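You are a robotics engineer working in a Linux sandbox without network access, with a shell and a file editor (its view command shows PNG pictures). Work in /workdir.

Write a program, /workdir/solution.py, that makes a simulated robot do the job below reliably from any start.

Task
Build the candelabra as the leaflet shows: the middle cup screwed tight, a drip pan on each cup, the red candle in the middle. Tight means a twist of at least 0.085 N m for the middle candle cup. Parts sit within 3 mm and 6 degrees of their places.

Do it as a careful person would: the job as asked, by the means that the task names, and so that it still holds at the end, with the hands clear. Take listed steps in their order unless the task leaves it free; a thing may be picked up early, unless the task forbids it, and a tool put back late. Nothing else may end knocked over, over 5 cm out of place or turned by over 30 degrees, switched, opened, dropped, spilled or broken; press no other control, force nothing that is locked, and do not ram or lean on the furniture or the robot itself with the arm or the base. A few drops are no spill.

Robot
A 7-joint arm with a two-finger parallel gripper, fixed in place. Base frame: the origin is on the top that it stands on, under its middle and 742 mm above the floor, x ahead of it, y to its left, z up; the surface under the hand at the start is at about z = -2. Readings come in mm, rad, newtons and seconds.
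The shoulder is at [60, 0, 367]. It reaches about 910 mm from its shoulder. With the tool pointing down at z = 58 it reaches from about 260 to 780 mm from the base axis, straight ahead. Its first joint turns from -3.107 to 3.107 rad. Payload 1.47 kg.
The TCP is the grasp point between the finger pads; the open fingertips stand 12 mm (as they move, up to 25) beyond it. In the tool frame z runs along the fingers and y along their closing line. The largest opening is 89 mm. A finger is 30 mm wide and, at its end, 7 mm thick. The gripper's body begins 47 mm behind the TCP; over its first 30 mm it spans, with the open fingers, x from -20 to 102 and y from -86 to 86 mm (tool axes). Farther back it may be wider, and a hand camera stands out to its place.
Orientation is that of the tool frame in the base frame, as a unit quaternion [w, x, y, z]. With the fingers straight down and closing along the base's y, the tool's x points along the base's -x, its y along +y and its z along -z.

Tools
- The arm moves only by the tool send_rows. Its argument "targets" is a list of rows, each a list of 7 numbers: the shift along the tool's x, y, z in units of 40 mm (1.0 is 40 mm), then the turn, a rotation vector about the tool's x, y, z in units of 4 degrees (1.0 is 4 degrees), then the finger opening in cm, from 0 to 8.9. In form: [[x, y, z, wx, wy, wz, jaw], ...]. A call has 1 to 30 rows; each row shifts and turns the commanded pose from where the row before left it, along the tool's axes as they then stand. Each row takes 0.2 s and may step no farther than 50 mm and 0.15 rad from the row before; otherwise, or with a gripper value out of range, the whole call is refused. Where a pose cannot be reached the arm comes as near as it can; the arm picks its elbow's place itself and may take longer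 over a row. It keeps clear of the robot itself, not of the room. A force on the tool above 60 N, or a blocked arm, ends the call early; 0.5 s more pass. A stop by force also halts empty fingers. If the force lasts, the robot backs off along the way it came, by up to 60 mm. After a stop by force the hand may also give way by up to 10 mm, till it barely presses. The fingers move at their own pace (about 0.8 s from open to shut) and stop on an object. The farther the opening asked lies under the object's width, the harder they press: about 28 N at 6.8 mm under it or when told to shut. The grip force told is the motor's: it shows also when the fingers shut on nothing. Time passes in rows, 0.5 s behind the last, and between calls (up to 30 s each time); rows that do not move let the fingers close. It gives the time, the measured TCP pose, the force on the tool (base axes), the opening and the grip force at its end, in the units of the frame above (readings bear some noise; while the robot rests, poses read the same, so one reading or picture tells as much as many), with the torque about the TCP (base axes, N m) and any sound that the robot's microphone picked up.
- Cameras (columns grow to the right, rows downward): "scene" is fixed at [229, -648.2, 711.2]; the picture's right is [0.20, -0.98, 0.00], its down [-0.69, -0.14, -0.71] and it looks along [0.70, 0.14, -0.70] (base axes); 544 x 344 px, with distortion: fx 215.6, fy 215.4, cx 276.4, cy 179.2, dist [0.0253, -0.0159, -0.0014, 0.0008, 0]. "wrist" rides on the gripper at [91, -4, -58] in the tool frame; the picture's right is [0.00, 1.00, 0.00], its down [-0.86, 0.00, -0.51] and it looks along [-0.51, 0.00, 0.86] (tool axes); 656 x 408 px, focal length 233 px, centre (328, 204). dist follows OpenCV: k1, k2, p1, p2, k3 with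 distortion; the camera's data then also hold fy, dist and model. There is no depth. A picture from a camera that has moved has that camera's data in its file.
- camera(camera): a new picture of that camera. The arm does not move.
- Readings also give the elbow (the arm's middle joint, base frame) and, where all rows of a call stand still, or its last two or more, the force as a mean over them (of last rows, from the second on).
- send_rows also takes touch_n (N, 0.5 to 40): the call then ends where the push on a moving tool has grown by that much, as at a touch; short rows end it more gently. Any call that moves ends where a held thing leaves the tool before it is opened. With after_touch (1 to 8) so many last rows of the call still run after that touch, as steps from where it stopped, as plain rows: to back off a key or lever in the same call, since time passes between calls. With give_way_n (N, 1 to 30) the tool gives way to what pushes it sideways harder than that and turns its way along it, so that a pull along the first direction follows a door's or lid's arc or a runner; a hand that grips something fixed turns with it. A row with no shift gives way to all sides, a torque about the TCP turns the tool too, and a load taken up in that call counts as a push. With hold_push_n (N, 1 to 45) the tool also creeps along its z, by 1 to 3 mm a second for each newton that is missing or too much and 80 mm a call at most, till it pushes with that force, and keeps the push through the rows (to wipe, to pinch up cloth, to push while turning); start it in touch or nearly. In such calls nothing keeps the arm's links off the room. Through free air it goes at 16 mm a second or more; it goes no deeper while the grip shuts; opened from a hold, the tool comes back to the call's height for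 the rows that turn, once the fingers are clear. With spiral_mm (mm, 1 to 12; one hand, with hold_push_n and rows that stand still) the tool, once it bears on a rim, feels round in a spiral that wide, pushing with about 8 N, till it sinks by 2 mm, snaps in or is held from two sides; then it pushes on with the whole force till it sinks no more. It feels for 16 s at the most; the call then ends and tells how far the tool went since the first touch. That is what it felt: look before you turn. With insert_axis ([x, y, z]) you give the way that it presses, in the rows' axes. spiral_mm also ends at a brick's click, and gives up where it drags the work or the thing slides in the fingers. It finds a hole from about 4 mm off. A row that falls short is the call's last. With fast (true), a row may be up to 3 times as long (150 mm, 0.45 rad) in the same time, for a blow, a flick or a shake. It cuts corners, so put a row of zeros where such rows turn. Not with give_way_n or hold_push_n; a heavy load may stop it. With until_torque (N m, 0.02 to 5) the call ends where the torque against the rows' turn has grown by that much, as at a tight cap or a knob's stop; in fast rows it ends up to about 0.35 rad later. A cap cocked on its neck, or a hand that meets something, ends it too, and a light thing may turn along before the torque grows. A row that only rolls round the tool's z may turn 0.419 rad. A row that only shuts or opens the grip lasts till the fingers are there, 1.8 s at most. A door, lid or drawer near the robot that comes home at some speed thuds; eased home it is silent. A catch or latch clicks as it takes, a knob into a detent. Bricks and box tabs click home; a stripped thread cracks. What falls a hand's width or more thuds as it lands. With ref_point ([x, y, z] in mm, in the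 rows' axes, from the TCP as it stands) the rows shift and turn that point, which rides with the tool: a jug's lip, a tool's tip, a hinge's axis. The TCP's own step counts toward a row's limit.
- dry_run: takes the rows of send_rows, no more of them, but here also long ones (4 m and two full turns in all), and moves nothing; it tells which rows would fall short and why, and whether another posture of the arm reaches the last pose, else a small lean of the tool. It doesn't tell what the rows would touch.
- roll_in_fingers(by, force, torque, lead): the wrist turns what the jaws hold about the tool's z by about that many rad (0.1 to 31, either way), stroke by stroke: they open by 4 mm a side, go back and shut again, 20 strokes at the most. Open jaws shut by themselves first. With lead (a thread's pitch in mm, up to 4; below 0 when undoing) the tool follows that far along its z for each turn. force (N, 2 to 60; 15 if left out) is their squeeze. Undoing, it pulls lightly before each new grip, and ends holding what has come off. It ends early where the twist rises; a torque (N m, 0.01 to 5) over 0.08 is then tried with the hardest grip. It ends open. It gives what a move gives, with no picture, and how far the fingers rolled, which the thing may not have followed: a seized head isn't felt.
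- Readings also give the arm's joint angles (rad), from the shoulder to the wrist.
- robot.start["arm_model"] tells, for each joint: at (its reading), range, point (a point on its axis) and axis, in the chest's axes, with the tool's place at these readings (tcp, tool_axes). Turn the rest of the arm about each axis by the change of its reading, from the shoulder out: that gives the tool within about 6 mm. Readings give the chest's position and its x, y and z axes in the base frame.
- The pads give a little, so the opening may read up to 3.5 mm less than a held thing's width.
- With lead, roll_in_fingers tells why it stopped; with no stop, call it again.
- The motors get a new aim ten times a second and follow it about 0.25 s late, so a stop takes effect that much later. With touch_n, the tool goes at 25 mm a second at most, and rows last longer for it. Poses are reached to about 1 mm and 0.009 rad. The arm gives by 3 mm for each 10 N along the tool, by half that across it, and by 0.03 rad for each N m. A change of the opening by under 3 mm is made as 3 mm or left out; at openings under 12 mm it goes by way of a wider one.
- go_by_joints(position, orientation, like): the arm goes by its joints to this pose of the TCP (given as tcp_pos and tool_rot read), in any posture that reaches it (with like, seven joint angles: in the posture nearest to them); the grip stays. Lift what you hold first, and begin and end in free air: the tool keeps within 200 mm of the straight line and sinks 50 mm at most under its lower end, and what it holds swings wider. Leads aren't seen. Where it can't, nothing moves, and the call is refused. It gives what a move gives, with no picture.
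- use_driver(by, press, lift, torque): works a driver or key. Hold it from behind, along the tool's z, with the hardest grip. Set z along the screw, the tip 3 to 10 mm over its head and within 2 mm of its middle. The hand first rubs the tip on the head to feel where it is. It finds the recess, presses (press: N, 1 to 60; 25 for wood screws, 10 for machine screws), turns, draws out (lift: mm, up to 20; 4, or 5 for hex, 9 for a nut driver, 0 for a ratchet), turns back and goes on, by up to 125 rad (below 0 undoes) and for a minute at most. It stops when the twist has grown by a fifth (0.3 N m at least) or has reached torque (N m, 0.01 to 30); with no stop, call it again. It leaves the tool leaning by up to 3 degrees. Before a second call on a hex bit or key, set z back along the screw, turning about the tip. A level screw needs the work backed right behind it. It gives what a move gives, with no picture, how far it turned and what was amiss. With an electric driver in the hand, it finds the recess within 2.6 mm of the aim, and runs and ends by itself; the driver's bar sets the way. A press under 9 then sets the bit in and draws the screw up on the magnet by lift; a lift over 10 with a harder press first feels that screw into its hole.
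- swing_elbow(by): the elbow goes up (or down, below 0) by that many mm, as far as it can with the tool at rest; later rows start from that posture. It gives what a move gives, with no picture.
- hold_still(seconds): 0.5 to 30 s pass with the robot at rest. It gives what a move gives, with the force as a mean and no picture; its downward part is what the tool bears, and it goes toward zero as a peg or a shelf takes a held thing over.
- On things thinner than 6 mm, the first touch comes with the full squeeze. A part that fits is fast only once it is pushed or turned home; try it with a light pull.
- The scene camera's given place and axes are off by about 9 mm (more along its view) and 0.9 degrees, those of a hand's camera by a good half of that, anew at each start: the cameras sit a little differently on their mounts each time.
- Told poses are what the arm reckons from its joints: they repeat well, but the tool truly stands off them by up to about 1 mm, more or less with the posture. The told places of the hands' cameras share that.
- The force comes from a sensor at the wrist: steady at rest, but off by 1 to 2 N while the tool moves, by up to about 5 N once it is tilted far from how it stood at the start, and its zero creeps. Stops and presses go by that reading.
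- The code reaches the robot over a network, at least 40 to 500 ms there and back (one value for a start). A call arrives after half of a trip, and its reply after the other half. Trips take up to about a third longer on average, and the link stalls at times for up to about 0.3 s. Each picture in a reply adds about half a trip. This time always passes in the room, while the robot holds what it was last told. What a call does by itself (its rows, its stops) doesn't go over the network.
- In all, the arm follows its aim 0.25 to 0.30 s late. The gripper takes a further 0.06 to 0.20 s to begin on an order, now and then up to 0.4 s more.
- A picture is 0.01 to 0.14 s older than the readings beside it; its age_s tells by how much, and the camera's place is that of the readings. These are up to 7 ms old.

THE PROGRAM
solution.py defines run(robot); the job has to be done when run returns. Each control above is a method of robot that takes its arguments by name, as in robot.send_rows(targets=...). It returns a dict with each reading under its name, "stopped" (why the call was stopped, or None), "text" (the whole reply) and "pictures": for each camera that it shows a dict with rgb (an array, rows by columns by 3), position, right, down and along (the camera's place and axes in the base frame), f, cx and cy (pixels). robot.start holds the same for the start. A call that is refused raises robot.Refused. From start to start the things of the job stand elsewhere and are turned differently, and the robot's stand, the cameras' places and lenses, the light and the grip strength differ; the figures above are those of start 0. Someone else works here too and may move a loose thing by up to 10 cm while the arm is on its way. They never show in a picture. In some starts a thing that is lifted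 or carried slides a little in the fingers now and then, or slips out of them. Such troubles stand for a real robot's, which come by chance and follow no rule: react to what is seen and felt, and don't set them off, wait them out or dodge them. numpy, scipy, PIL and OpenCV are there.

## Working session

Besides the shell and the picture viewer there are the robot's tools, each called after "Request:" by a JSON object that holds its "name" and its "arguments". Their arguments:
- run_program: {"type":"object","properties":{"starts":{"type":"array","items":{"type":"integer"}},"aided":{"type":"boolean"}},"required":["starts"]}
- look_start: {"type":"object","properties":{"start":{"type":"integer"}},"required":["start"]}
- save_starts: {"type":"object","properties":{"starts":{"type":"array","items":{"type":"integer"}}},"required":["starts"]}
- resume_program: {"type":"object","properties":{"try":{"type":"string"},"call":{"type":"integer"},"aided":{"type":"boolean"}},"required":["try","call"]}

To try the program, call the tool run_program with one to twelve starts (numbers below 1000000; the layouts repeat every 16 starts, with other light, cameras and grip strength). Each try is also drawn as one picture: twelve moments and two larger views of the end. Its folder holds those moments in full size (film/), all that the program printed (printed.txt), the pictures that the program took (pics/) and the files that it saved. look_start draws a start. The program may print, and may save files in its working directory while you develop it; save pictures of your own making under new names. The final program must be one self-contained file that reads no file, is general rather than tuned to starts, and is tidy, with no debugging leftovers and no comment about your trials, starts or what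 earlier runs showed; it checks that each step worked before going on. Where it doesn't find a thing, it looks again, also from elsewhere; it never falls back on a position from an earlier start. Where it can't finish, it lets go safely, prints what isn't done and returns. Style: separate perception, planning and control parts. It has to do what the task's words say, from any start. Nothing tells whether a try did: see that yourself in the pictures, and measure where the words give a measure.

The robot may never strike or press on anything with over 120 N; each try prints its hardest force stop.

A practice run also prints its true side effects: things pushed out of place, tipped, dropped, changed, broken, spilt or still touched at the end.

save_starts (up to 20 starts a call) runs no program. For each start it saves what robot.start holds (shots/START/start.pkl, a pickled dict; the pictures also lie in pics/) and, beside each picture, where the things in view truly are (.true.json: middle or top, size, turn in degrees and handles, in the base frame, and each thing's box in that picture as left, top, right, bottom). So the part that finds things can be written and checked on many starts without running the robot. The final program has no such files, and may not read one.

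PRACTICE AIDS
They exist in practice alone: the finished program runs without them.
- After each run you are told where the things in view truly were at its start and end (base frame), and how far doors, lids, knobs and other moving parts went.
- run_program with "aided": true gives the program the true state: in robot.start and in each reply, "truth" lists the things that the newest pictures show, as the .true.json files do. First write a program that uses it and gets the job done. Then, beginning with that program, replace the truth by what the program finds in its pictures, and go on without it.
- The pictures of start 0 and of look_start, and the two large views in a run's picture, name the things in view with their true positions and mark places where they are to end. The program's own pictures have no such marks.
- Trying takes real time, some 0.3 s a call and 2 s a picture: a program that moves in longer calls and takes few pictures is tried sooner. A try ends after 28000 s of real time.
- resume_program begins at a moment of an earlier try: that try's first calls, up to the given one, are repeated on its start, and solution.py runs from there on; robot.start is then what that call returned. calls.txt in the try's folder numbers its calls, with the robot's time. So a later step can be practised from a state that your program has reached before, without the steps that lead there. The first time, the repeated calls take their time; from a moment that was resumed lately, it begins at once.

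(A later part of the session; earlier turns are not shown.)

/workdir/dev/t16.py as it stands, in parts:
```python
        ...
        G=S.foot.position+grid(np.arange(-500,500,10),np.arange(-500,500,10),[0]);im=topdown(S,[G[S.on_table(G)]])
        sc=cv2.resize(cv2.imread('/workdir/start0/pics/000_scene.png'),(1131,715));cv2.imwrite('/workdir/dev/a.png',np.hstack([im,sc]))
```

Request:
{"name": "run_program", "arguments": {"starts": [41,42,43,45,47,48,49,50,51,52,53,54], "aided": false}}

```text
start 41: the program ran to its end; ended at 2441 s after 1238 calls; force stops 0; side effects: none; picture: runs/032_start41/film.png
truly, at the start (base frame, mm): candelabra foot middle [461.0, 29.0, 57.0], turned 135.0 degrees; wooden column middle [586.0, -40.0, 13.0], turned 14.0 degrees; brass hub middle [653.0, 129.0, 6.0], turned -68.0 degrees; candle arm middle [771.0, 34.0, 22.0], turned 177.0 degrees; candle arm middle [757.0, -155.0, 2.0], turned 51.0 degrees; candle arm middle [596.0, -234.0, 22.0], turned -34.0 degrees; candle arm middle [432.0, -115.0, 22.0], turned 179.0 degrees; flanged wooden collar middle [703.0, 62.0, 7.0], turned 37.0 degrees; drip pan middle [415.0, 256.0, 0.0], turned -18.0 degrees; green candle middle [242.0, 146.0, 49.0], turned 55.0 degrees; drip pan middle [379.0, 309.0, 0.0], turned 158.0 degrees; green candle middle [205.0, 168.0, 49.0], turned -38.0 degrees; drip pan middle [288.0, 357.0, 0.0], turned -80.0 degrees; green candle middle [168.0, 191.0, 49.0], turned 13.0 degrees; drip pan middle [393.0, 181.0, 0.0], turned -113.0 degrees; green candle middle [279.0, 123.0, 49.0], turned -42.0 degrees
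truly, at the end (base frame, mm): candelabra foot middle [459.0, 31.0, 57.0], turned 109.0 degrees; wooden column middle [459.0, 31.0, 27.0], turned 109.0 degrees; brass hub middle [459.0, 31.0, 61.0], turned -71.0 degrees; candle arm middle [406.0, 13.0, 78.0], turned -161.0 degrees; candle arm middle [441.0, 85.0, 78.0], turned 109.0 degrees; candle arm middle [478.0, -23.0, 76.0], turned -71.0 degrees; candle arm middle [513.0, 49.0, 76.0], turned 19.0 degrees; flanged wooden collar middle [459.0, 31.0, 96.0], turned 20.0 degrees; drip pan middle [377.0, 3.0, 109.0], turned -62.0 degrees; green candle middle [377.0, 2.0, 140.0], turned 20.0 degrees; drip pan middle [544.0, 59.0, 105.0], turned 114.0 degrees; green candle middle [489.0, -53.0, 136.0], turned -85.0 degrees; drip pan middle [488.0, -52.0, 105.0], turned -162.0 degrees; green candle middle [545.0, 59.0, 136.0], turned 60.0 degrees; drip pan middle [459.0, 32.0, 147.0], turned 131.0 degrees; green candle middle [433.0, 114.0, 140.0], turned 178.0 degrees
Trying again: the green candle has turned in the fingers.
The candelabra is built, and each part was seen to sit in its place.

start 42: the program ran to its end; ended at 2425 s after 1141 calls; force stops 0; side effects: none; picture: runs/032_start42/film.png
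truly, at the start (base frame, mm): candelabra foot middle [473.0, 346.0, 62.0], turned -158.0 degrees; wooden column middle [478.0, 219.0, 14.0], turned 153.0 degrees; brass hub middle [310.0, 408.0, 7.0], turned 62.0 degrees; candle arm middle [662.0, 522.0, 2.0], turned -69.0 degrees; candle arm middle [756.0, 193.0, 21.0], turned -164.0 degrees; candle arm middle [575.0, 502.0, 24.0], turned -33.0 degrees; candle arm middle [615.0, 201.0, 24.0], turned 158.0 degrees; flanged wooden collar middle [359.0, 516.0, 7.0], turned 8.0 degrees; drip pan middle [243.0, 500.0, 0.0], turned -2.0 degrees; green candle middle [152.0, 278.0, 53.0], turned 169.0 degrees; drip pan middle [216.0, 398.0, 0.0], turned -150.0 degrees; green candle middle [106.0, 274.0, 53.0], turned 116.0 degrees; drip pan middle [56.0, 449.0, 0.0], turned -28.0 degrees; green candle middle [59.0, 270.0, 53.0], turned 113.0 degrees; drip pan middle [398.0, 220.0, 0.0], turned -35.0 degrees; green candle middle [246.0, 287.0, 53.0], turned 67.0 degrees
truly, at the end (base frame, mm): candelabra foot middle [473.0, 347.0, 62.0], turned -179.0 degrees; wooden column middle [473.0, 347.0, 30.0], turned 21.0 degrees; brass hub middle [473.0, 347.0, 66.0], turned 1.0 degrees; candle arm middle [535.0, 349.0, 82.0], turned 1.0 degrees; candle arm middle [412.0, 346.0, 85.0], turned -179.0 degrees; candle arm middle [475.0, 286.0, 85.0], turned -89.0 degrees; candle arm middle [472.0, 409.0, 82.0], turned 91.0 degrees; flanged wooden collar middle [473.0, 347.0, 105.0], turned -5.0 degrees; drip pan middle [473.0, 444.0, 114.0], turned -56.0 degrees; green candle middle [474.0, 445.0, 148.0], turned 23.0 degrees; drip pan middle [378.0, 347.0, 118.0], turned -177.0 degrees; green candle middle [379.0, 347.0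, 152.0], turned 6.0 degrees; drip pan middle [478.0, 253.0, 118.0], turned -87.0 degrees; green candle middle [478.0, 253.0, 152.0], turned 54.0 degrees; drip pan middle [474.0, 347.0, 159.0], turned 24.0 degrees; green candle middle [571.0, 351.0, 148.0], turned 72.0 degrees
The candelabra is built, and each part was seen to sit in its place.

start 43: the program ran to its end; ended at 2406 s after 1210 calls; force stops 0; side effects: none; picture: runs/032_start43/film.png
truly, at the start (base frame, mm): candelabra foot middle [455.0, -108.0, 68.0], turned -135.0 degrees; wooden column middle [624.0, -30.0, 20.0], turned 140.0 degrees; brass hub middle [558.0, 27.0, 14.0], turned 150.0 degrees; candle arm middle [717.0, -233.0, 33.0], turned 178.0 degrees; candle arm middle [825.0, -214.0, 30.0], turned 121.0 degrees; candle arm middle [680.0, -375.0, 30.0], turned -174.0 degrees; candle arm middle [540.0, -371.0, 30.0], turned 95.0 degrees; flanged wooden collar middle [499.0, -297.0, 14.0], turned 161.0 degrees; drip pan middle [413.0, 52.0, 7.0], turned -5.0 degrees; green candle middle [292.0, 25.0, 59.0], turned 105.0 degrees; drip pan middle [454.0, 219.0, 7.0], turned 124.0 degrees; green candle middle [236.0, 97.0, 59.0], turned 180.0 degrees; drip pan middle [389.0, 270.0, 7.0], turned -79.0 degrees; green candle middle [208.0, 133.0, 59.0], turned -37.0 degrees; drip pan middle [450.0, 136.0, 7.0], turned 20.0 degrees; green candle middle [319.0, -11.0, 59.0], turned -118.0 degrees
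truly, at the end (base frame, mm): candelabra foot middle [452.0, -108.0, 68.0], turned -170.0 degrees; wooden column middle [452.0, -108.0, 36.0], turned -29.0 degrees; brass hub middle [452.0, -108.0, 71.0], turned 100.0 degrees; candle arm middle [393.0, -118.0, 89.0], turned -170.0 degrees; candle arm middle [463.0, -166.0, 89.0], turned -80.0 degrees; candle arm middle [442.0, -48.0, 87.0], turned 100.0 degrees; candle arm middle [511.0, -97.0, 87.0], turned 10.0 degrees; flanged wooden collar middle [452.0, -108.0, 109.0], turned 127.0 degrees; drip pan middle [545.0, -91.0, 118.0], turned -35.0 degrees; green candle middle [362.0, -122.0, 155.0], turned 93.0 degrees; drip pan middle [438.0, -14.0, 118.0], turned 165.0 degrees; green candle middle [470.0, -198.0, 155.0], turned -158.0 degrees; drip pan middle [452.0, -107.0, 162.0], turned -49.0 degrees; green candle middle [546.0, -90.0, 151.0], turned -84.0 degrees; drip pan middle [470.0, -198.0, 122.0], turned -19.0 degrees; green candle middle [438.0, -14.0, 151.0], turned 178.0 degrees
Trying again: the hub left the fingers.
Trying again: the middle cup left the fingers.
The candelabra is built, and each part was seen to sit in its place.

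start 45: the program ran to its end; ended at 2268 s after 1285 calls; force stops 0; side effects: none; picture: runs/032_start45/film.png
truly, at the start (base frame, mm): candelabra foot middle [376.0, 361.0, 60.0], turned -178.0 degrees; wooden column middle [435.0, 487.0, 13.0], turned 125.0 degrees; brass hub middle [375.0, 530.0, 6.0], turned 133.0 degrees; candle arm middle [708.0, 275.0, 3.0], turned 168.0 degrees; candle arm middle [668.0, 205.0, 20.0], turned 31.0 degrees; candle arm middle [797.0, 356.0, 23.0], turned -126.0 degrees; candle arm middle [548.0, 317.0, 23.0], turned 72.0 degrees; flanged wooden collar middle [539.0, 411.0, 7.0], turned -167.0 degrees; drip pan middle [491.0, 505.0, -1.0], turned 66.0 degrees; green candle middle [193.0, 261.0, 51.0], turned 5.0 degrees; drip pan middle [286.0, 475.0, -1.0], turned -155.0 degrees; green candle middle [107.0, 291.0, 51.0], turned 75.0 degrees; drip pan middle [44.0, 501.0, -1.0], turned 66.0 degrees; green candle middle [64.0, 307.0, 51.0], turned 115.0 degrees; drip pan middle [246.0, 369.0, -1.0], turned 36.0 degrees; green candle middle [236.0, 246.0, 51.0], turned -20.0 degrees
truly, at the end (base frame, mm): candelabra foot middle [374.0, 362.0, 60.0], turned 168.0 degrees; wooden column middle [374.0, 362.0, 29.0], turned 47.0 degrees; brass hub middle [374.0, 362.0, 64.0], turned 168.0 degrees; candle arm middle [316.0, 375.0, 82.0], turned 168.0 degrees; candle arm middle [362.0, 304.0, 82.0], turned -102.0 degrees; candle arm middle [433.0, 350.0, 80.0], turned -12.0 degrees; candle arm middle [388.0, 421.0, 80.0], turned 78.0 degrees; flanged wooden collar middle [375.0, 362.0, 102.0], turned -173.0 degrees; drip pan middle [396.0, 454.0, 111.0], turned 64.0 degrees; green candle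 middle [285.0, 384.0, 148.0], turned -68.0 degrees; drip pan middle [375.0, 363.0, 155.0], turned 172.0 degrees; green candle middle [356.0, 272.0, 147.0], turned 19.0 degrees; drip pan middle [467.0, 343.0, 111.0], turned 7.0 degrees; green candle middle [468.0, 343.0, 144.0], turned 66.0 degrees; drip pan middle [285.0, 383.0, 115.0], turned 35.0 degrees; green candle middle [397.0, 455.0, 144.0], turned -124.0 degrees
The candelabra is built, and each part was seen to sit in its place.

start 47: the program ran to its end; ended at 2278 s after 1235 calls; force stops 0; side effects: none; picture: runs/032_start47/film.png
truly, at the start (base frame, mm): candelabra foot middle [542.0, 10.0, 61.0], turned 121.0 degrees; wooden column middle [657.0, 110.0, 13.0], turned 164.0 degrees; brass hub middle [540.0, -131.0, 6.0], turned -103.0 degrees; candle arm middle [611.0, -81.0, 23.0], turned 138.0 degrees; candle arm middle [756.0, -251.0, 23.0], turned -80.0 degrees; candle arm middle [664.0, -246.0, 23.0], turned 112.0 degrees; candle arm middle [711.0, 14.0, 23.0], turned -84.0 degrees; flanged wooden collar middle [565.0, 128.0, 6.0], turned -23.0 degrees; drip pan middle [491.0, 148.0, -1.0], turned -137.0 degrees; green candle middle [276.0, 76.0, 51.0], turned -61.0 degrees; drip pan middle [425.0, 264.0, -1.0], turned 172.0 degrees; green candle middle [310.0, 45.0, 51.0], turned 33.0 degrees; drip pan middle [313.0, 277.0, -1.0], turned 65.0 degrees; green candle middle [208.0, 138.0, 51.0], turned 146.0 degrees; drip pan middle [372.0, 125.0, -1.0], turned -169.0 degrees; green candle middle [345.0, 14.0, 51.0], turned -58.0 degrees
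truly, at the end (base frame, mm): candelabra foot middle [542.0, 10.0, 61.0], turned 121.0 degrees; wooden column middle [542.0, 10.0, 28.0], turned -83.0 degrees; brass hub middle [542.0, 10.0, 64.0], turned -59.0 degrees; candle arm middle [595.0, 41.0, 80.0], turned 31.0 degrees; candle arm middle [491.0, -21.0, 82.0], turned -149.0 degrees; candle arm middle [512.0, 62.0, 83.0], turned 121.0 degrees; candle arm middle [573.0, -43.0, 80.0], turned -59.0 degrees; flanged wooden collar middle [542.0, 9.0, 102.0], turned -36.0 degrees; drip pan middle [542.0, 10.0, 156.0], turned -157.0 degrees; green candle middle [626.0, 57.0, 145.0], turned 159.0 degrees; drip pan middle [590.0, -71.0, 111.0], turned 151.0 degrees; green candle middle [464.0, -39.0, 149.0], turned 39.0 degrees; drip pan middle [496.0, 91.0, 115.0], turned 33.0 degrees; green candle middle [592.0, -72.0, 145.0], turned 178.0 degrees; drip pan middle [624.0, 57.0, 111.0], turned 169.0 degrees; green candle middle [497.0, 91.0, 149.0], turned 178.0 degrees
Trying again: a part is not where it was.
The candelabra is built, and each part was seen to sit in its place.

start 48: the program ran to its end; ended at 2583 s after 1274 calls; force stops 0; side effects: none; picture: runs/032_start48/film.png
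truly, at the start (base frame, mm): candelabra foot middle [608.0, -259.0, 72.0], turned 98.0 degrees; wooden column middle [750.0, -273.0, 21.0], turned -53.0 degrees; brass hub middle [492.0, -137.0, 14.0], turned 52.0 degrees; candle arm middle [410.0, -544.0, 32.0], turned -28.0 degrees; candle arm middle [424.0, -262.0, 32.0], turned 136.0 degrees; candle arm middle [612.0, -509.0, 32.0], turned -119.0 degrees; candle arm middle [310.0, -334.0, 9.0], turned -21.0 degrees; flanged wooden collar middle [532.0, -56.0, 14.0], turned 117.0 degrees; drip pan middle [646.0, -373.0, 6.0], turned -23.0 degrees; green candle middle [692.0, 51.0, 63.0], turned 101.0 degrees; drip pan middle [827.0, -171.0, 6.0], turned 19.0 degrees; green candle middle [720.0, 92.0, 63.0], turned 177.0 degrees; drip pan middle [883.0, -49.0, 6.0], turned 131.0 degrees; green candle middle [748.0, 133.0, 63.0], turned -75.0 degrees; drip pan middle [710.0, -140.0, 6.0], turned 162.0 degrees; green candle middle [636.0, -31.0, 63.0], turned -93.0 degrees
truly, at the end (base frame, mm): candelabra foot middle [608.0, -259.0, 72.0], turned 95.0 degrees; wooden column middle [608.0, -259.0, 38.0], turned 50.0 degrees; brass hub middle [608.0, -259.0, 76.0], turned 95.0 degrees; candle arm middle [603.0, -194.0, 96.0], turned 95.0 degrees; candle arm middle [673.0, -253.0, 93.0], turned 5.0 degrees; candle arm middle [615.0, -324.0, 93.0], turned -85.0 degrees; candle arm middle [543.0, -265.0, 96.0], turned -175.0 degrees; flanged wooden collar middle [608.0, -259.0, 117.0], turned 68.0 degrees; drip pan middle [509.0, -269.0, 131.0], turned -30.0 degrees; green candle middle [509.0, -270.0, 167.0], turned 40.0 degrees; drip pan middle [709.0, -251.0, 127.0], turned 7.0 degrees; green candle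 middle [712.0, -251.0, 163.0], turned 133.0 degrees; drip pan middle [601.0, -159.0, 131.0], turned -160.0 degrees; green candle middle [620.0, -362.0, 163.0], turned -126.0 degrees; drip pan middle [607.0, -259.0, 175.0], turned 149.0 degrees; green candle middle [601.0, -159.0, 167.0], turned -115.0 degrees
The candelabra is built, and each part was seen to sit in its place.

start 49: the program ran to its end; ended at 2094 s after 1166 calls; force stops 0; side effects: none; picture: runs/032_start49/film.png
truly, at the start (base frame, mm): candelabra foot middle [508.0, -61.0, 59.0], turned 134.0 degrees; wooden column middle [368.0, 47.0, 14.0], turned 4.0 degrees; brass hub middle [595.0, 63.0, 8.0], turned 71.0 degrees; candle arm middle [680.0, -75.0, 24.0], turned -131.0 degrees; candle arm middle [500.0, -286.0, 24.0], turned -23.0 degrees; candle arm middle [712.0, -348.0, 24.0], turned -117.0 degrees; candle arm middle [580.0, -369.0, 24.0], turned -63.0 degrees; flanged wooden collar middle [831.0, -250.0, 8.0], turned 12.0 degrees; drip pan middle [527.0, 163.0, 1.0], turned -27.0 degrees; green candle middle [243.0, 114.0, 50.0], turned -51.0 degrees; drip pan middle [450.0, 217.0, 1.0], turned 161.0 degrees; green candle middle [269.0, 80.0, 50.0], turned 13.0 degrees; drip pan middle [395.0, 280.0, 1.0], turned 136.0 degrees; green candle middle [192.0, 183.0, 50.0], turned 76.0 degrees; drip pan middle [424.0, 79.0, 1.0], turned 67.0 degrees; green candle middle [294.0, 45.0, 50.0], turned -149.0 degrees
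truly, at the end (base frame, mm): candelabra foot middle [512.0, -60.0, 59.0], turned 98.0 degrees; wooden column middle [512.0, -59.0, 29.0], turned -39.0 degrees; brass hub middle [512.0, -60.0, 62.0], turned 8.0 degrees; candle arm middle [520.0, -116.0, 77.0], turned -82.0 degrees; candle arm middle [568.0, -52.0, 77.0], turned 8.0 degrees; candle arm middle [456.0, -68.0, 79.0], turned -172.0 degrees; candle arm middle [504.0, -4.0, 79.0], turned 98.0 degrees; flanged wooden collar middle [511.0, -60.0, 97.0], turned -37.0 degrees; drip pan middle [600.0, -50.0, 107.0], turned -49.0 degrees; green candle middle [501.0, 26.0, 141.0], turned -14.0 degrees; drip pan middle [501.0, 26.0, 110.0], turned -134.0 degrees; green candle middle [426.0, -74.0, 141.0], turned -30.0 degrees; drip pan middle [525.0, -148.0, 106.0], turned 71.0 degrees; green candle middle [525.0, -148.0, 137.0], turned -30.0 degrees; drip pan middle [511.0, -60.0, 148.0], turned 47.0 degrees; green candle middle [601.0, -51.0, 138.0], turned 44.0 degrees
Trying again: a part is not where it was.
The candelabra is built, and each part was seen to sit in its place.

start 50: the program ran to its end; ended at 2269 s after 1240 calls; force stops 0; side effects: none; picture: runs/032_start50/film.png
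truly, at the start (base frame, mm): candelabra foot middle [325.0, -273.0, 61.0], turned 176.0 degrees; wooden column middle [506.0, -549.0, 17.0], turned 15.0 degrees; brass hub middle [520.0, -369.0, 10.0], turned -178.0 degrees; candle arm middle [204.0, -625.0, 26.0], turned 118.0 degrees; candle arm middle [322.0, -673.0, 26.0], turned -151.0 degrees; candle arm middle [482.0, -642.0, 26.0], turned 131.0 degrees; candle arm middle [242.0, -411.0, 26.0], turned 57.0 degrees; flanged wooden collar middle [458.0, -260.0, 11.0], turned 175.0 degrees; drip pan middle [523.0, -163.0, 4.0], turned -21.0 degrees; green candle middle [252.0, -96.0, 53.0], turned 178.0 degrees; drip pan middle [466.0, -46.0, 4.0], turned 121.0 degrees; green candle middle [251.0, 33.0, 53.0], turned -34.0 degrees; drip pan middle [483.0, 96.0, 4.0], turned -137.0 degrees; green candle middle [250.0, 76.0, 53.0], turned 45.0 degrees; drip pan middle [446.0, -182.0, 4.0], turned -102.0 degrees; green candle middle [252.0, -53.0, 53.0], turned -157.0 degrees
truly, at the end (base frame, mm): candelabra foot middle [325.0, -273.0, 61.0], turned 165.0 degrees; wooden column middle [325.0, -274.0, 31.0], turned 124.0 degrees; brass hub middle [325.0, -273.0, 65.0], turned 165.0 degrees; candle arm middle [311.0, -328.0, 81.0], turned -105.0 degrees; candle arm middle [271.0, -259.0, 82.0], turned 165.0 degrees; candle arm middle [340.0, -219.0, 79.0], turned 75.0 degrees; candle arm middle [380.0, -287.0, 79.0], turned -15.0 degrees; flanged wooden collar middle [325.0, -273.0, 100.0], turned 134.0 degrees; drip pan middle [410.0, -295.0, 108.0], turned -44.0 degrees; green candle middle [242.0, -250.0, 143.0], turned 158.0 degrees; drip pan middle [241.0, -250.0, 112.0], turned 68.0 degrees; green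 candle middle [349.0, -187.0, 139.0], turned 122.0 degrees; drip pan middle [348.0, -189.0, 108.0], turned -135.0 degrees; green candle middle [412.0, -295.0, 139.0], turned -5.0 degrees; drip pan middle [325.0, -273.0, 150.0], turned 141.0 degrees; green candle middle [305.0, -357.0, 143.0], turned -142.0 degrees
The candelabra is built, and each part was seen to sit in its place.

start 51: the program ran to its end; ended at 4021 s after 1921 calls; force stops 0; side effects: none; picture: runs/032_start51/film.png
truly, at the start (base frame, mm): candelabra foot middle [509.0, 61.0, 63.0], turned 60.0 degrees; wooden column middle [505.0, 248.0, 15.0], turned -97.0 degrees; brass hub middle [713.0, 90.0, 8.0], turned 77.0 degrees; candle arm middle [725.0, -167.0, 29.0], turned 94.0 degrees; candle arm middle [565.0, -89.0, 25.0], turned 178.0 degrees; candle arm middle [826.0, 49.0, 25.0], turned -62.0 degrees; candle arm middle [591.0, -184.0, 25.0], turned 133.0 degrees; flanged wooden collar middle [393.0, 414.0, 9.0], turned -15.0 degrees; drip pan middle [360.0, 0.0, 1.0], turned -121.0 degrees; green candle middle [244.0, 143.0, 54.0], turned 58.0 degrees; drip pan middle [421.0, 265.0, 1.0], turned 137.0 degrees; green candle middle [282.0, 118.0, 54.0], turned -125.0 degrees; drip pan middle [342.0, 351.0, 1.0], turned 80.0 degrees; green candle middle [166.0, 194.0, 54.0], turned 29.0 degrees; drip pan middle [361.0, 186.0, 1.0], turned -96.0 degrees; green candle middle [321.0, 93.0, 54.0], turned 80.0 degrees
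truly, at the end (base frame, mm): candelabra foot middle [508.0, 61.0, 63.0], turned 45.0 degrees; wooden column middle [508.0, 61.0, 31.0], turned -5.0 degrees; brass hub middle [508.0, 61.0, 67.0], turned -45.0 degrees; candle arm middle [551.0, 103.0, 85.0], turned 45.0 degrees; candle arm middle [464.0, 18.0, 82.0], turned -135.0 degrees; candle arm middle [551.0, 18.0, 82.0], turned -45.0 degrees; candle arm middle [465.0, 104.0, 85.0], turned 135.0 degrees; flanged wooden collar middle [508.0, 61.0, 104.0], turned -51.0 degrees; drip pan middle [508.0, 61.0, 159.0], turned -76.0 degrees; green candle middle [574.0, -8.0, 147.0], turned 16.0 degrees; drip pan middle [576.0, 126.0, 118.0], turned 116.0 degrees; green candle middle [442.0, 126.0, 151.0], turned -92.0 degrees; drip pan middle [574.0, -8.0, 114.0], turned 29.0 degrees; green candle middle [440.0, -7.0, 147.0], turned 99.0 degrees; drip pan middle [442.0, 127.0, 118.0], turned -124.0 degrees; green candle middle [576.0, 125.0, 151.0], turned 45.0 degrees
Trying again: the middle cup was moved.
Trying again: the drip pan on the first arm does not sit in its place.
Trying again: there is no way to take the drip pan.
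The candelabra is built, and each part was seen to sit in its place.

start 52: the program ran to its end; ended at 2529 s after 1258 calls; force stops 0; side effects: none; picture: runs/032_start52/film.png
truly, at the start (base frame, mm): candelabra foot middle [577.0, -192.0, 64.0], turned 118.0 degrees; wooden column middle [630.0, 32.0, 17.0], turned 107.0 degrees; brass hub middle [527.0, -367.0, 11.0], turned 35.0 degrees; candle arm middle [865.0, -281.0, 24.0], turned 80.0 degrees; candle arm middle [688.0, -123.0, 27.0], turned -76.0 degrees; candle arm middle [625.0, -421.0, 27.0], turned 1.0 degrees; candle arm middle [743.0, -463.0, 27.0], turned -110.0 degrees; flanged wooden collar middle [395.0, -133.0, 11.0], turned 2.0 degrees; drip pan middle [513.0, 37.0, 4.0], turned -127.0 degrees; green candle middle [369.0, 28.0, 55.0], turned -44.0 degrees; drip pan middle [463.0, 108.0, 4.0], turned -135.0 degrees; green candle middle [399.0, -7.0, 55.0], turned -34.0 degrees; drip pan middle [378.0, 208.0, 4.0], turned 124.0 degrees; green candle middle [311.0, 96.0, 55.0], turned 47.0 degrees; drip pan middle [496.0, -304.0, 4.0], turned 152.0 degrees; green candle middle [428.0, -41.0, 55.0], turned 96.0 degrees
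truly, at the end (base frame, mm): candelabra foot middle [577.0, -193.0, 64.0], turned 96.0 degrees; wooden column middle [577.0, -193.0, 33.0], turned -159.0 degrees; brass hub middle [577.0, -193.0, 68.0], turned 96.0 degrees; candle arm middle [636.0, -188.0, 83.0], turned 6.0 degrees; candle arm middle [583.0, -252.0, 83.0], turned -84.0 degrees; candle arm middle [572.0, -134.0, 86.0], turned 96.0 degrees; candle arm middle [518.0, -199.0, 85.0], turned -174.0 degrees; flanged wooden collar middle [577.0, -193.0, 105.0], turned -17.0 degrees; drip pan middle [670.0, -186.0, 114.0], turned -144.0 degrees; green candle middle [588.0, -286.0, 146.0], turned 137.0 degrees; drip pan middle [570.0, -102.0, 118.0], turned -160.0 degrees; green candle middle [570.0, -103.0, 150.0], turned -23.0 degrees; drip pan middle [587.0, -286.0, 114.0], turned 127.0 degrees; green candle middle [487.0, -206.0, 150.0], turned -15.0 degrees; drip pan middle [577.0, -193.0, 158.0], turned 164.0 degrees; green candle middle [670.0, -186.0, 147.0], turned 108.0 degrees
Trying again: a part is not where it was.
Trying again: the drip pan left the fingers.
The candelabra is built, and each part was seen to sit in its place.

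start 53: the program ran to its end; ended at 2839 s after 1281 calls; force stops 0; side effects: none; picture: runs/032_start53/film.png
truly, at the start (base frame, mm): candelabra foot middle [393.0, 397.0, 56.0], turned 99.0 degrees; wooden column middle [756.0, 245.0, 12.0], turned 81.0 degrees; brass hub middle [268.0, 536.0, 5.0], turned -83.0 degrees; candle arm middle [762.0, 464.0, 21.0], turned 121.0 degrees; candle arm middle [680.0, 202.0, 21.0], turned -17.0 degrees; candle arm middle [545.0, 510.0, 21.0], turned 38.0 degrees; candle arm middle [647.0, 304.0, 29.0], turned -108.0 degrees; flanged wooden collar middle [395.0, 260.0, 6.0], turned 175.0 degrees; drip pan middle [436.0, 489.0, -1.0], turned 108.0 degrees; green candle middle [135.0, 261.0, 48.0], turned 161.0 degrees; drip pan middle [238.0, 333.0, -1.0], turned -166.0 degrees; green candle middle [92.0, 262.0, 48.0], turned -57.0 degrees; drip pan middle [63.0, 432.0, -1.0], turned -57.0 degrees; green candle middle [49.0, 263.0, 48.0], turned -102.0 degrees; drip pan middle [480.0, 224.0, -1.0], turned 131.0 degrees; green candle middle [177.0, 260.0, 48.0], turned -4.0 degrees
truly, at the end (base frame, mm): 
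Trying again: the part did not come to bear on the table.
Trying again: the drip pan on the second arm does not sit in its place.
Trying again: there is no free way for the arm.
Stopped: too many tries have failed. Not done: drip pan on the second arm, green candle on the first arm, green candle on the second arm, green candle on the third arm, green candle on the fourth arm, red candle on the middle cup.

start 54: the program ran to its end; ended at 2449 s after 1329 calls; force stops 0; side effects: none; picture: runs/032_start54/film.png
truly, at the start (base frame, mm): candelabra foot middle [457.0, 360.0, 66.0], turned 69.0 degrees; wooden column middle [573.0, 207.0, 20.0], turned 180.0 degrees; brass hub middle [491.0, 519.0, 14.0], turned -1.0 degrees; candle arm middle [728.0, 519.0, 30.0], turned -176.0 degrees; candle arm middle [730.0, 412.0, 39.0], turned 169.0 degrees; candle arm middle [600.0, 374.0, 30.0], turned -97.0 degrees; candle arm middle [719.0, 230.0, 30.0], turned -1.0 degrees; flanged wooden collar middle [266.0, 353.0, 14.0], turned 72.0 degrees; drip pan middle [336.0, 469.0, 7.0], turned -176.0 degrees; green candle middle [192.0, 260.0, 58.0], turned 1.0 degrees; drip pan middle [247.0, 473.0, 7.0], turned -156.0 degrees; green candle middle [148.0, 261.0, 58.0], turned -159.0 degrees; drip pan middle [58.0, 445.0, 7.0], turned -152.0 degrees; green candle middle [236.0, 259.0, 58.0], turned 174.0 degrees; drip pan middle [387.0, 194.0, 7.0], turned -18.0 degrees; green candle middle [281.0, 258.0, 58.0], turned -29.0 degrees
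truly, at the end (base frame, mm): candelabra foot middle [457.0, 351.0, 66.0], turned 54.0 degrees; wooden column middle [457.0, 351.0, 35.0], turned 47.0 degrees; brass hub middle [457.0, 351.0, 70.0], turned -36.0 degrees; candle arm middle [491.0, 398.0, 87.0], turned 54.0 degrees; candle arm middle [410.0, 385.0, 87.0], turned 144.0 degrees; candle arm middle [504.0, 316.0, 85.0], turned -36.0 degrees; candle arm middle [423.0, 303.0, 85.0], turned -126.0 degrees; flanged wooden collar middle [457.0, 351.0, 106.0], turned 9.0 degrees; drip pan middle [457.0, 351.0, 158.0], turned 134.0 degrees; green candle middle [510.0, 422.0, 151.0], turned -38.0 degrees; drip pan middle [406.0, 276.0, 115.0], turned 175.0 degrees; green candle middle [531.0, 296.0, 147.0], turned 145.0 degrees; drip pan middle [531.0, 296.0, 115.0], turned -38.0 degrees; green candle middle [405.0, 275.0, 147.0], turned -122.0 degrees; drip pan middle [384.0, 403.0, 119.0], turned -8.0 degrees; green candle middle [384.0, 402.0, 151.0], turned -27.0 degrees
Trying again: the drip pan on the first arm does not sit in its place.
The candelabra is built, and each part was seen to sit in its place.
```

```bash
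cd /workdir; ls runs/032_start53 runs/032_start53/film; ls runs/032_start53/pics | wc -l; ls runs/032_start53/pics | tail -4; python3 -c "
from PIL import Image
print(Image.open('runs/032_start53/film.png').size)"; tail -5 runs/032_start53/calls.txt
```

```text
runs/032_start53:
calls.txt
film
film.png
pics
printed.txt
solution.py

runs/032_start53/film:
00_0s.png
01_46s.png
02_145s.png
03_251s.png
04_391s.png
05_602s.png
06_924s.png
07_1138s.png
08_1408s.png
09_1781s.png
10_2316s.png
11_2839s.png
526
994_wrist.json
994_wrist.png
999_wrist.json
999_wrist.png
(1280, 1000)
1226 2800.8 s send_rows
1227 2833.4 s send_rows
1228 2835.2 s send_rows
1229 2837.4 s send_rows
1230 2839.2 s send_rows
```

View /workdir/runs/032_start53/film.png

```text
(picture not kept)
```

```bash
cd /workdir && cat > dev/pm.py <<'E'
import sys,cv2,numpy as np,glob,os,json
# usage: pm.py run from to [step] : montage of the program's own pictures
r,a,b=sys.argv[1],int(sys.argv[2]),int(sys.argv[3]);st=int(sys.argv[4]) if len(sys.argv)>4 else 1
fs=sorted((int(os.path.basename(f).split('_')[0]),f) for f in glob.glob(f'/workdir/runs/{r}/pics/*_wrist.png'))
fs=[x for x in fs if a<=x[0]<=b][::st];n=len(fs);c=2 if n<=4 else 3 if n<=9 else 4 if n<=20 else 6;w=min(1600//c,656);h=w*408//656;ims=[]
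for k,f in fs:
    im=cv2.resize((255*(cv2.imread(f)/255.)**.75).astype(np.uint8),(w,h),interpolation=cv2.INTER_AREA);cv2.putText(im,str(k),(4,16),0,.6,(255,0,255),2);ims.append(im)
ims+=[ims[0]*0]*(-n%c);cv2.imwrite('/workdir/dev/a.png',np.vstack([np.hstack(ims[i:i+c]) for i in range(0,len(ims),c)]));print(n)
E
awk '$2>1780 && $2<1800' runs/032_start53/calls.txt | head -3;  awk '$2>2300 && $2<2320' runs/032_start53/calls.txt | head -3; python3 dev/pm.py 032_start53 850 1090
```

```text
763 1781.4 s roll_in_fingers
764 1783.1 s send_rows
765 1784.5 s hold_still
1034 2301.8 s go_by_joints
1035 2303.1 s hold_still
1036 2303.5 s camera
54
```

View /workdir/dev/a.png

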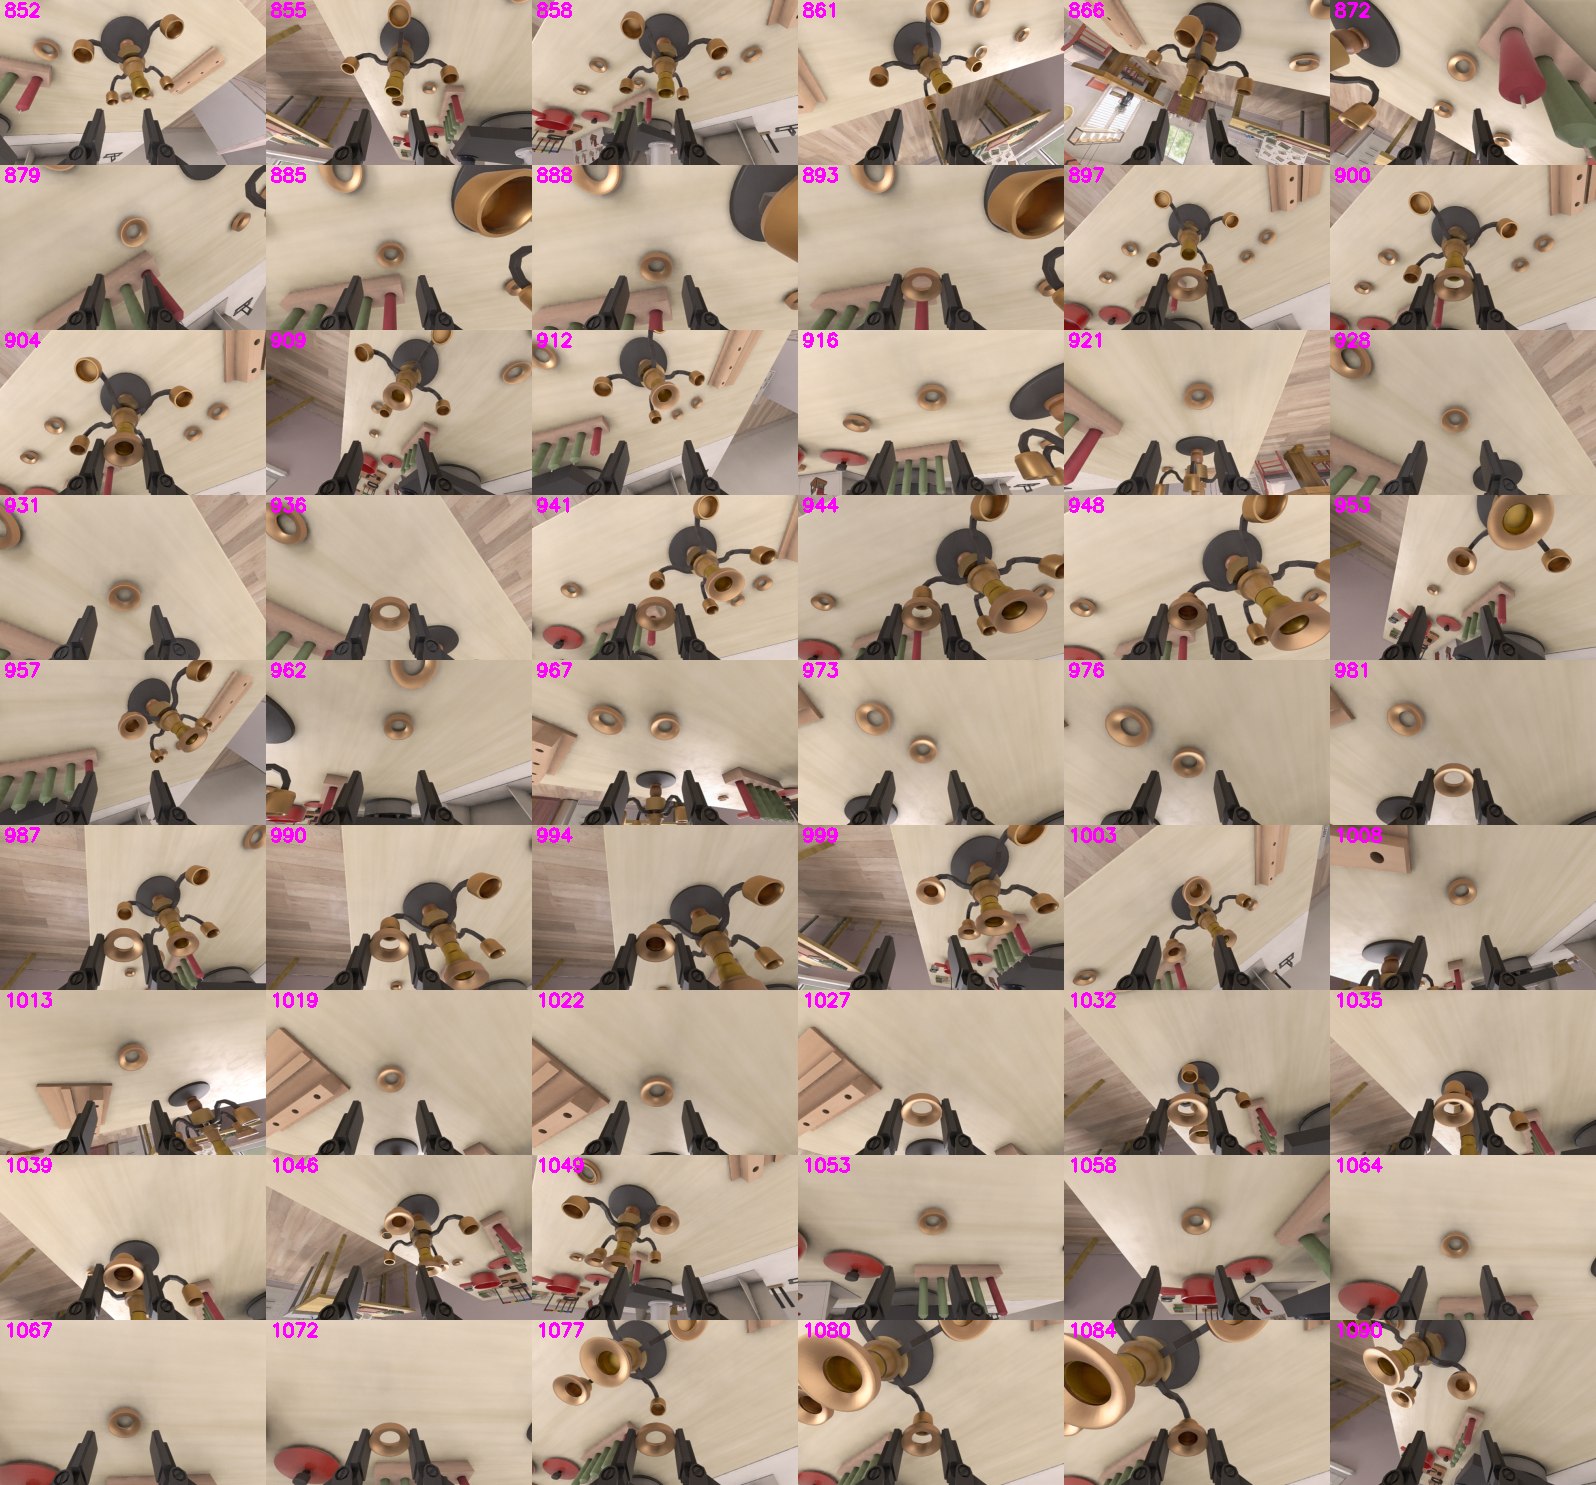

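```bash
cd /workdir && python3 dev/pm.py 032_start53 1032 1046; sed -n 1026,1048p runs/032_start53/calls.txt | tr '\n' ';'; for s in 51 54; do echo; grep -n roll_in runs/032_start$s/calls.txt | tail -1; done
```

```text
4
1026 2289.5 s camera;1027 2291.3 s go_by_joints;1028 2293.1 s go_by_joints;1029 2294.4 s hold_still;1030 2294.8 s camera;1031 2297.6 s go_by_joints;1032 2299.0 s hold_still;1033 2299.4 s camera;1034 2301.8 s go_by_joints;1035 2303.1 s hold_still;1036 2303.5 s camera;1037 2306.6 s go_by_joints;1038 2309.3 s go_by_joints;1039 2310.7 s hold_still;1040 2311.1 s camera;1041 2316.4 s go_by_joints;1042 2317.8 s hold_still;1043 2318.2 s camera;1044 2320.7 s go_by_joints;1045 2324.1 s go_by_joints;1046 2326.1 s send_rows;1047 2327.5 s hold_still;1048 2327.9 s camera;
654:654 1344.1 s roll_in_fingers

620:620 1282.0 s roll_in_fingers
```

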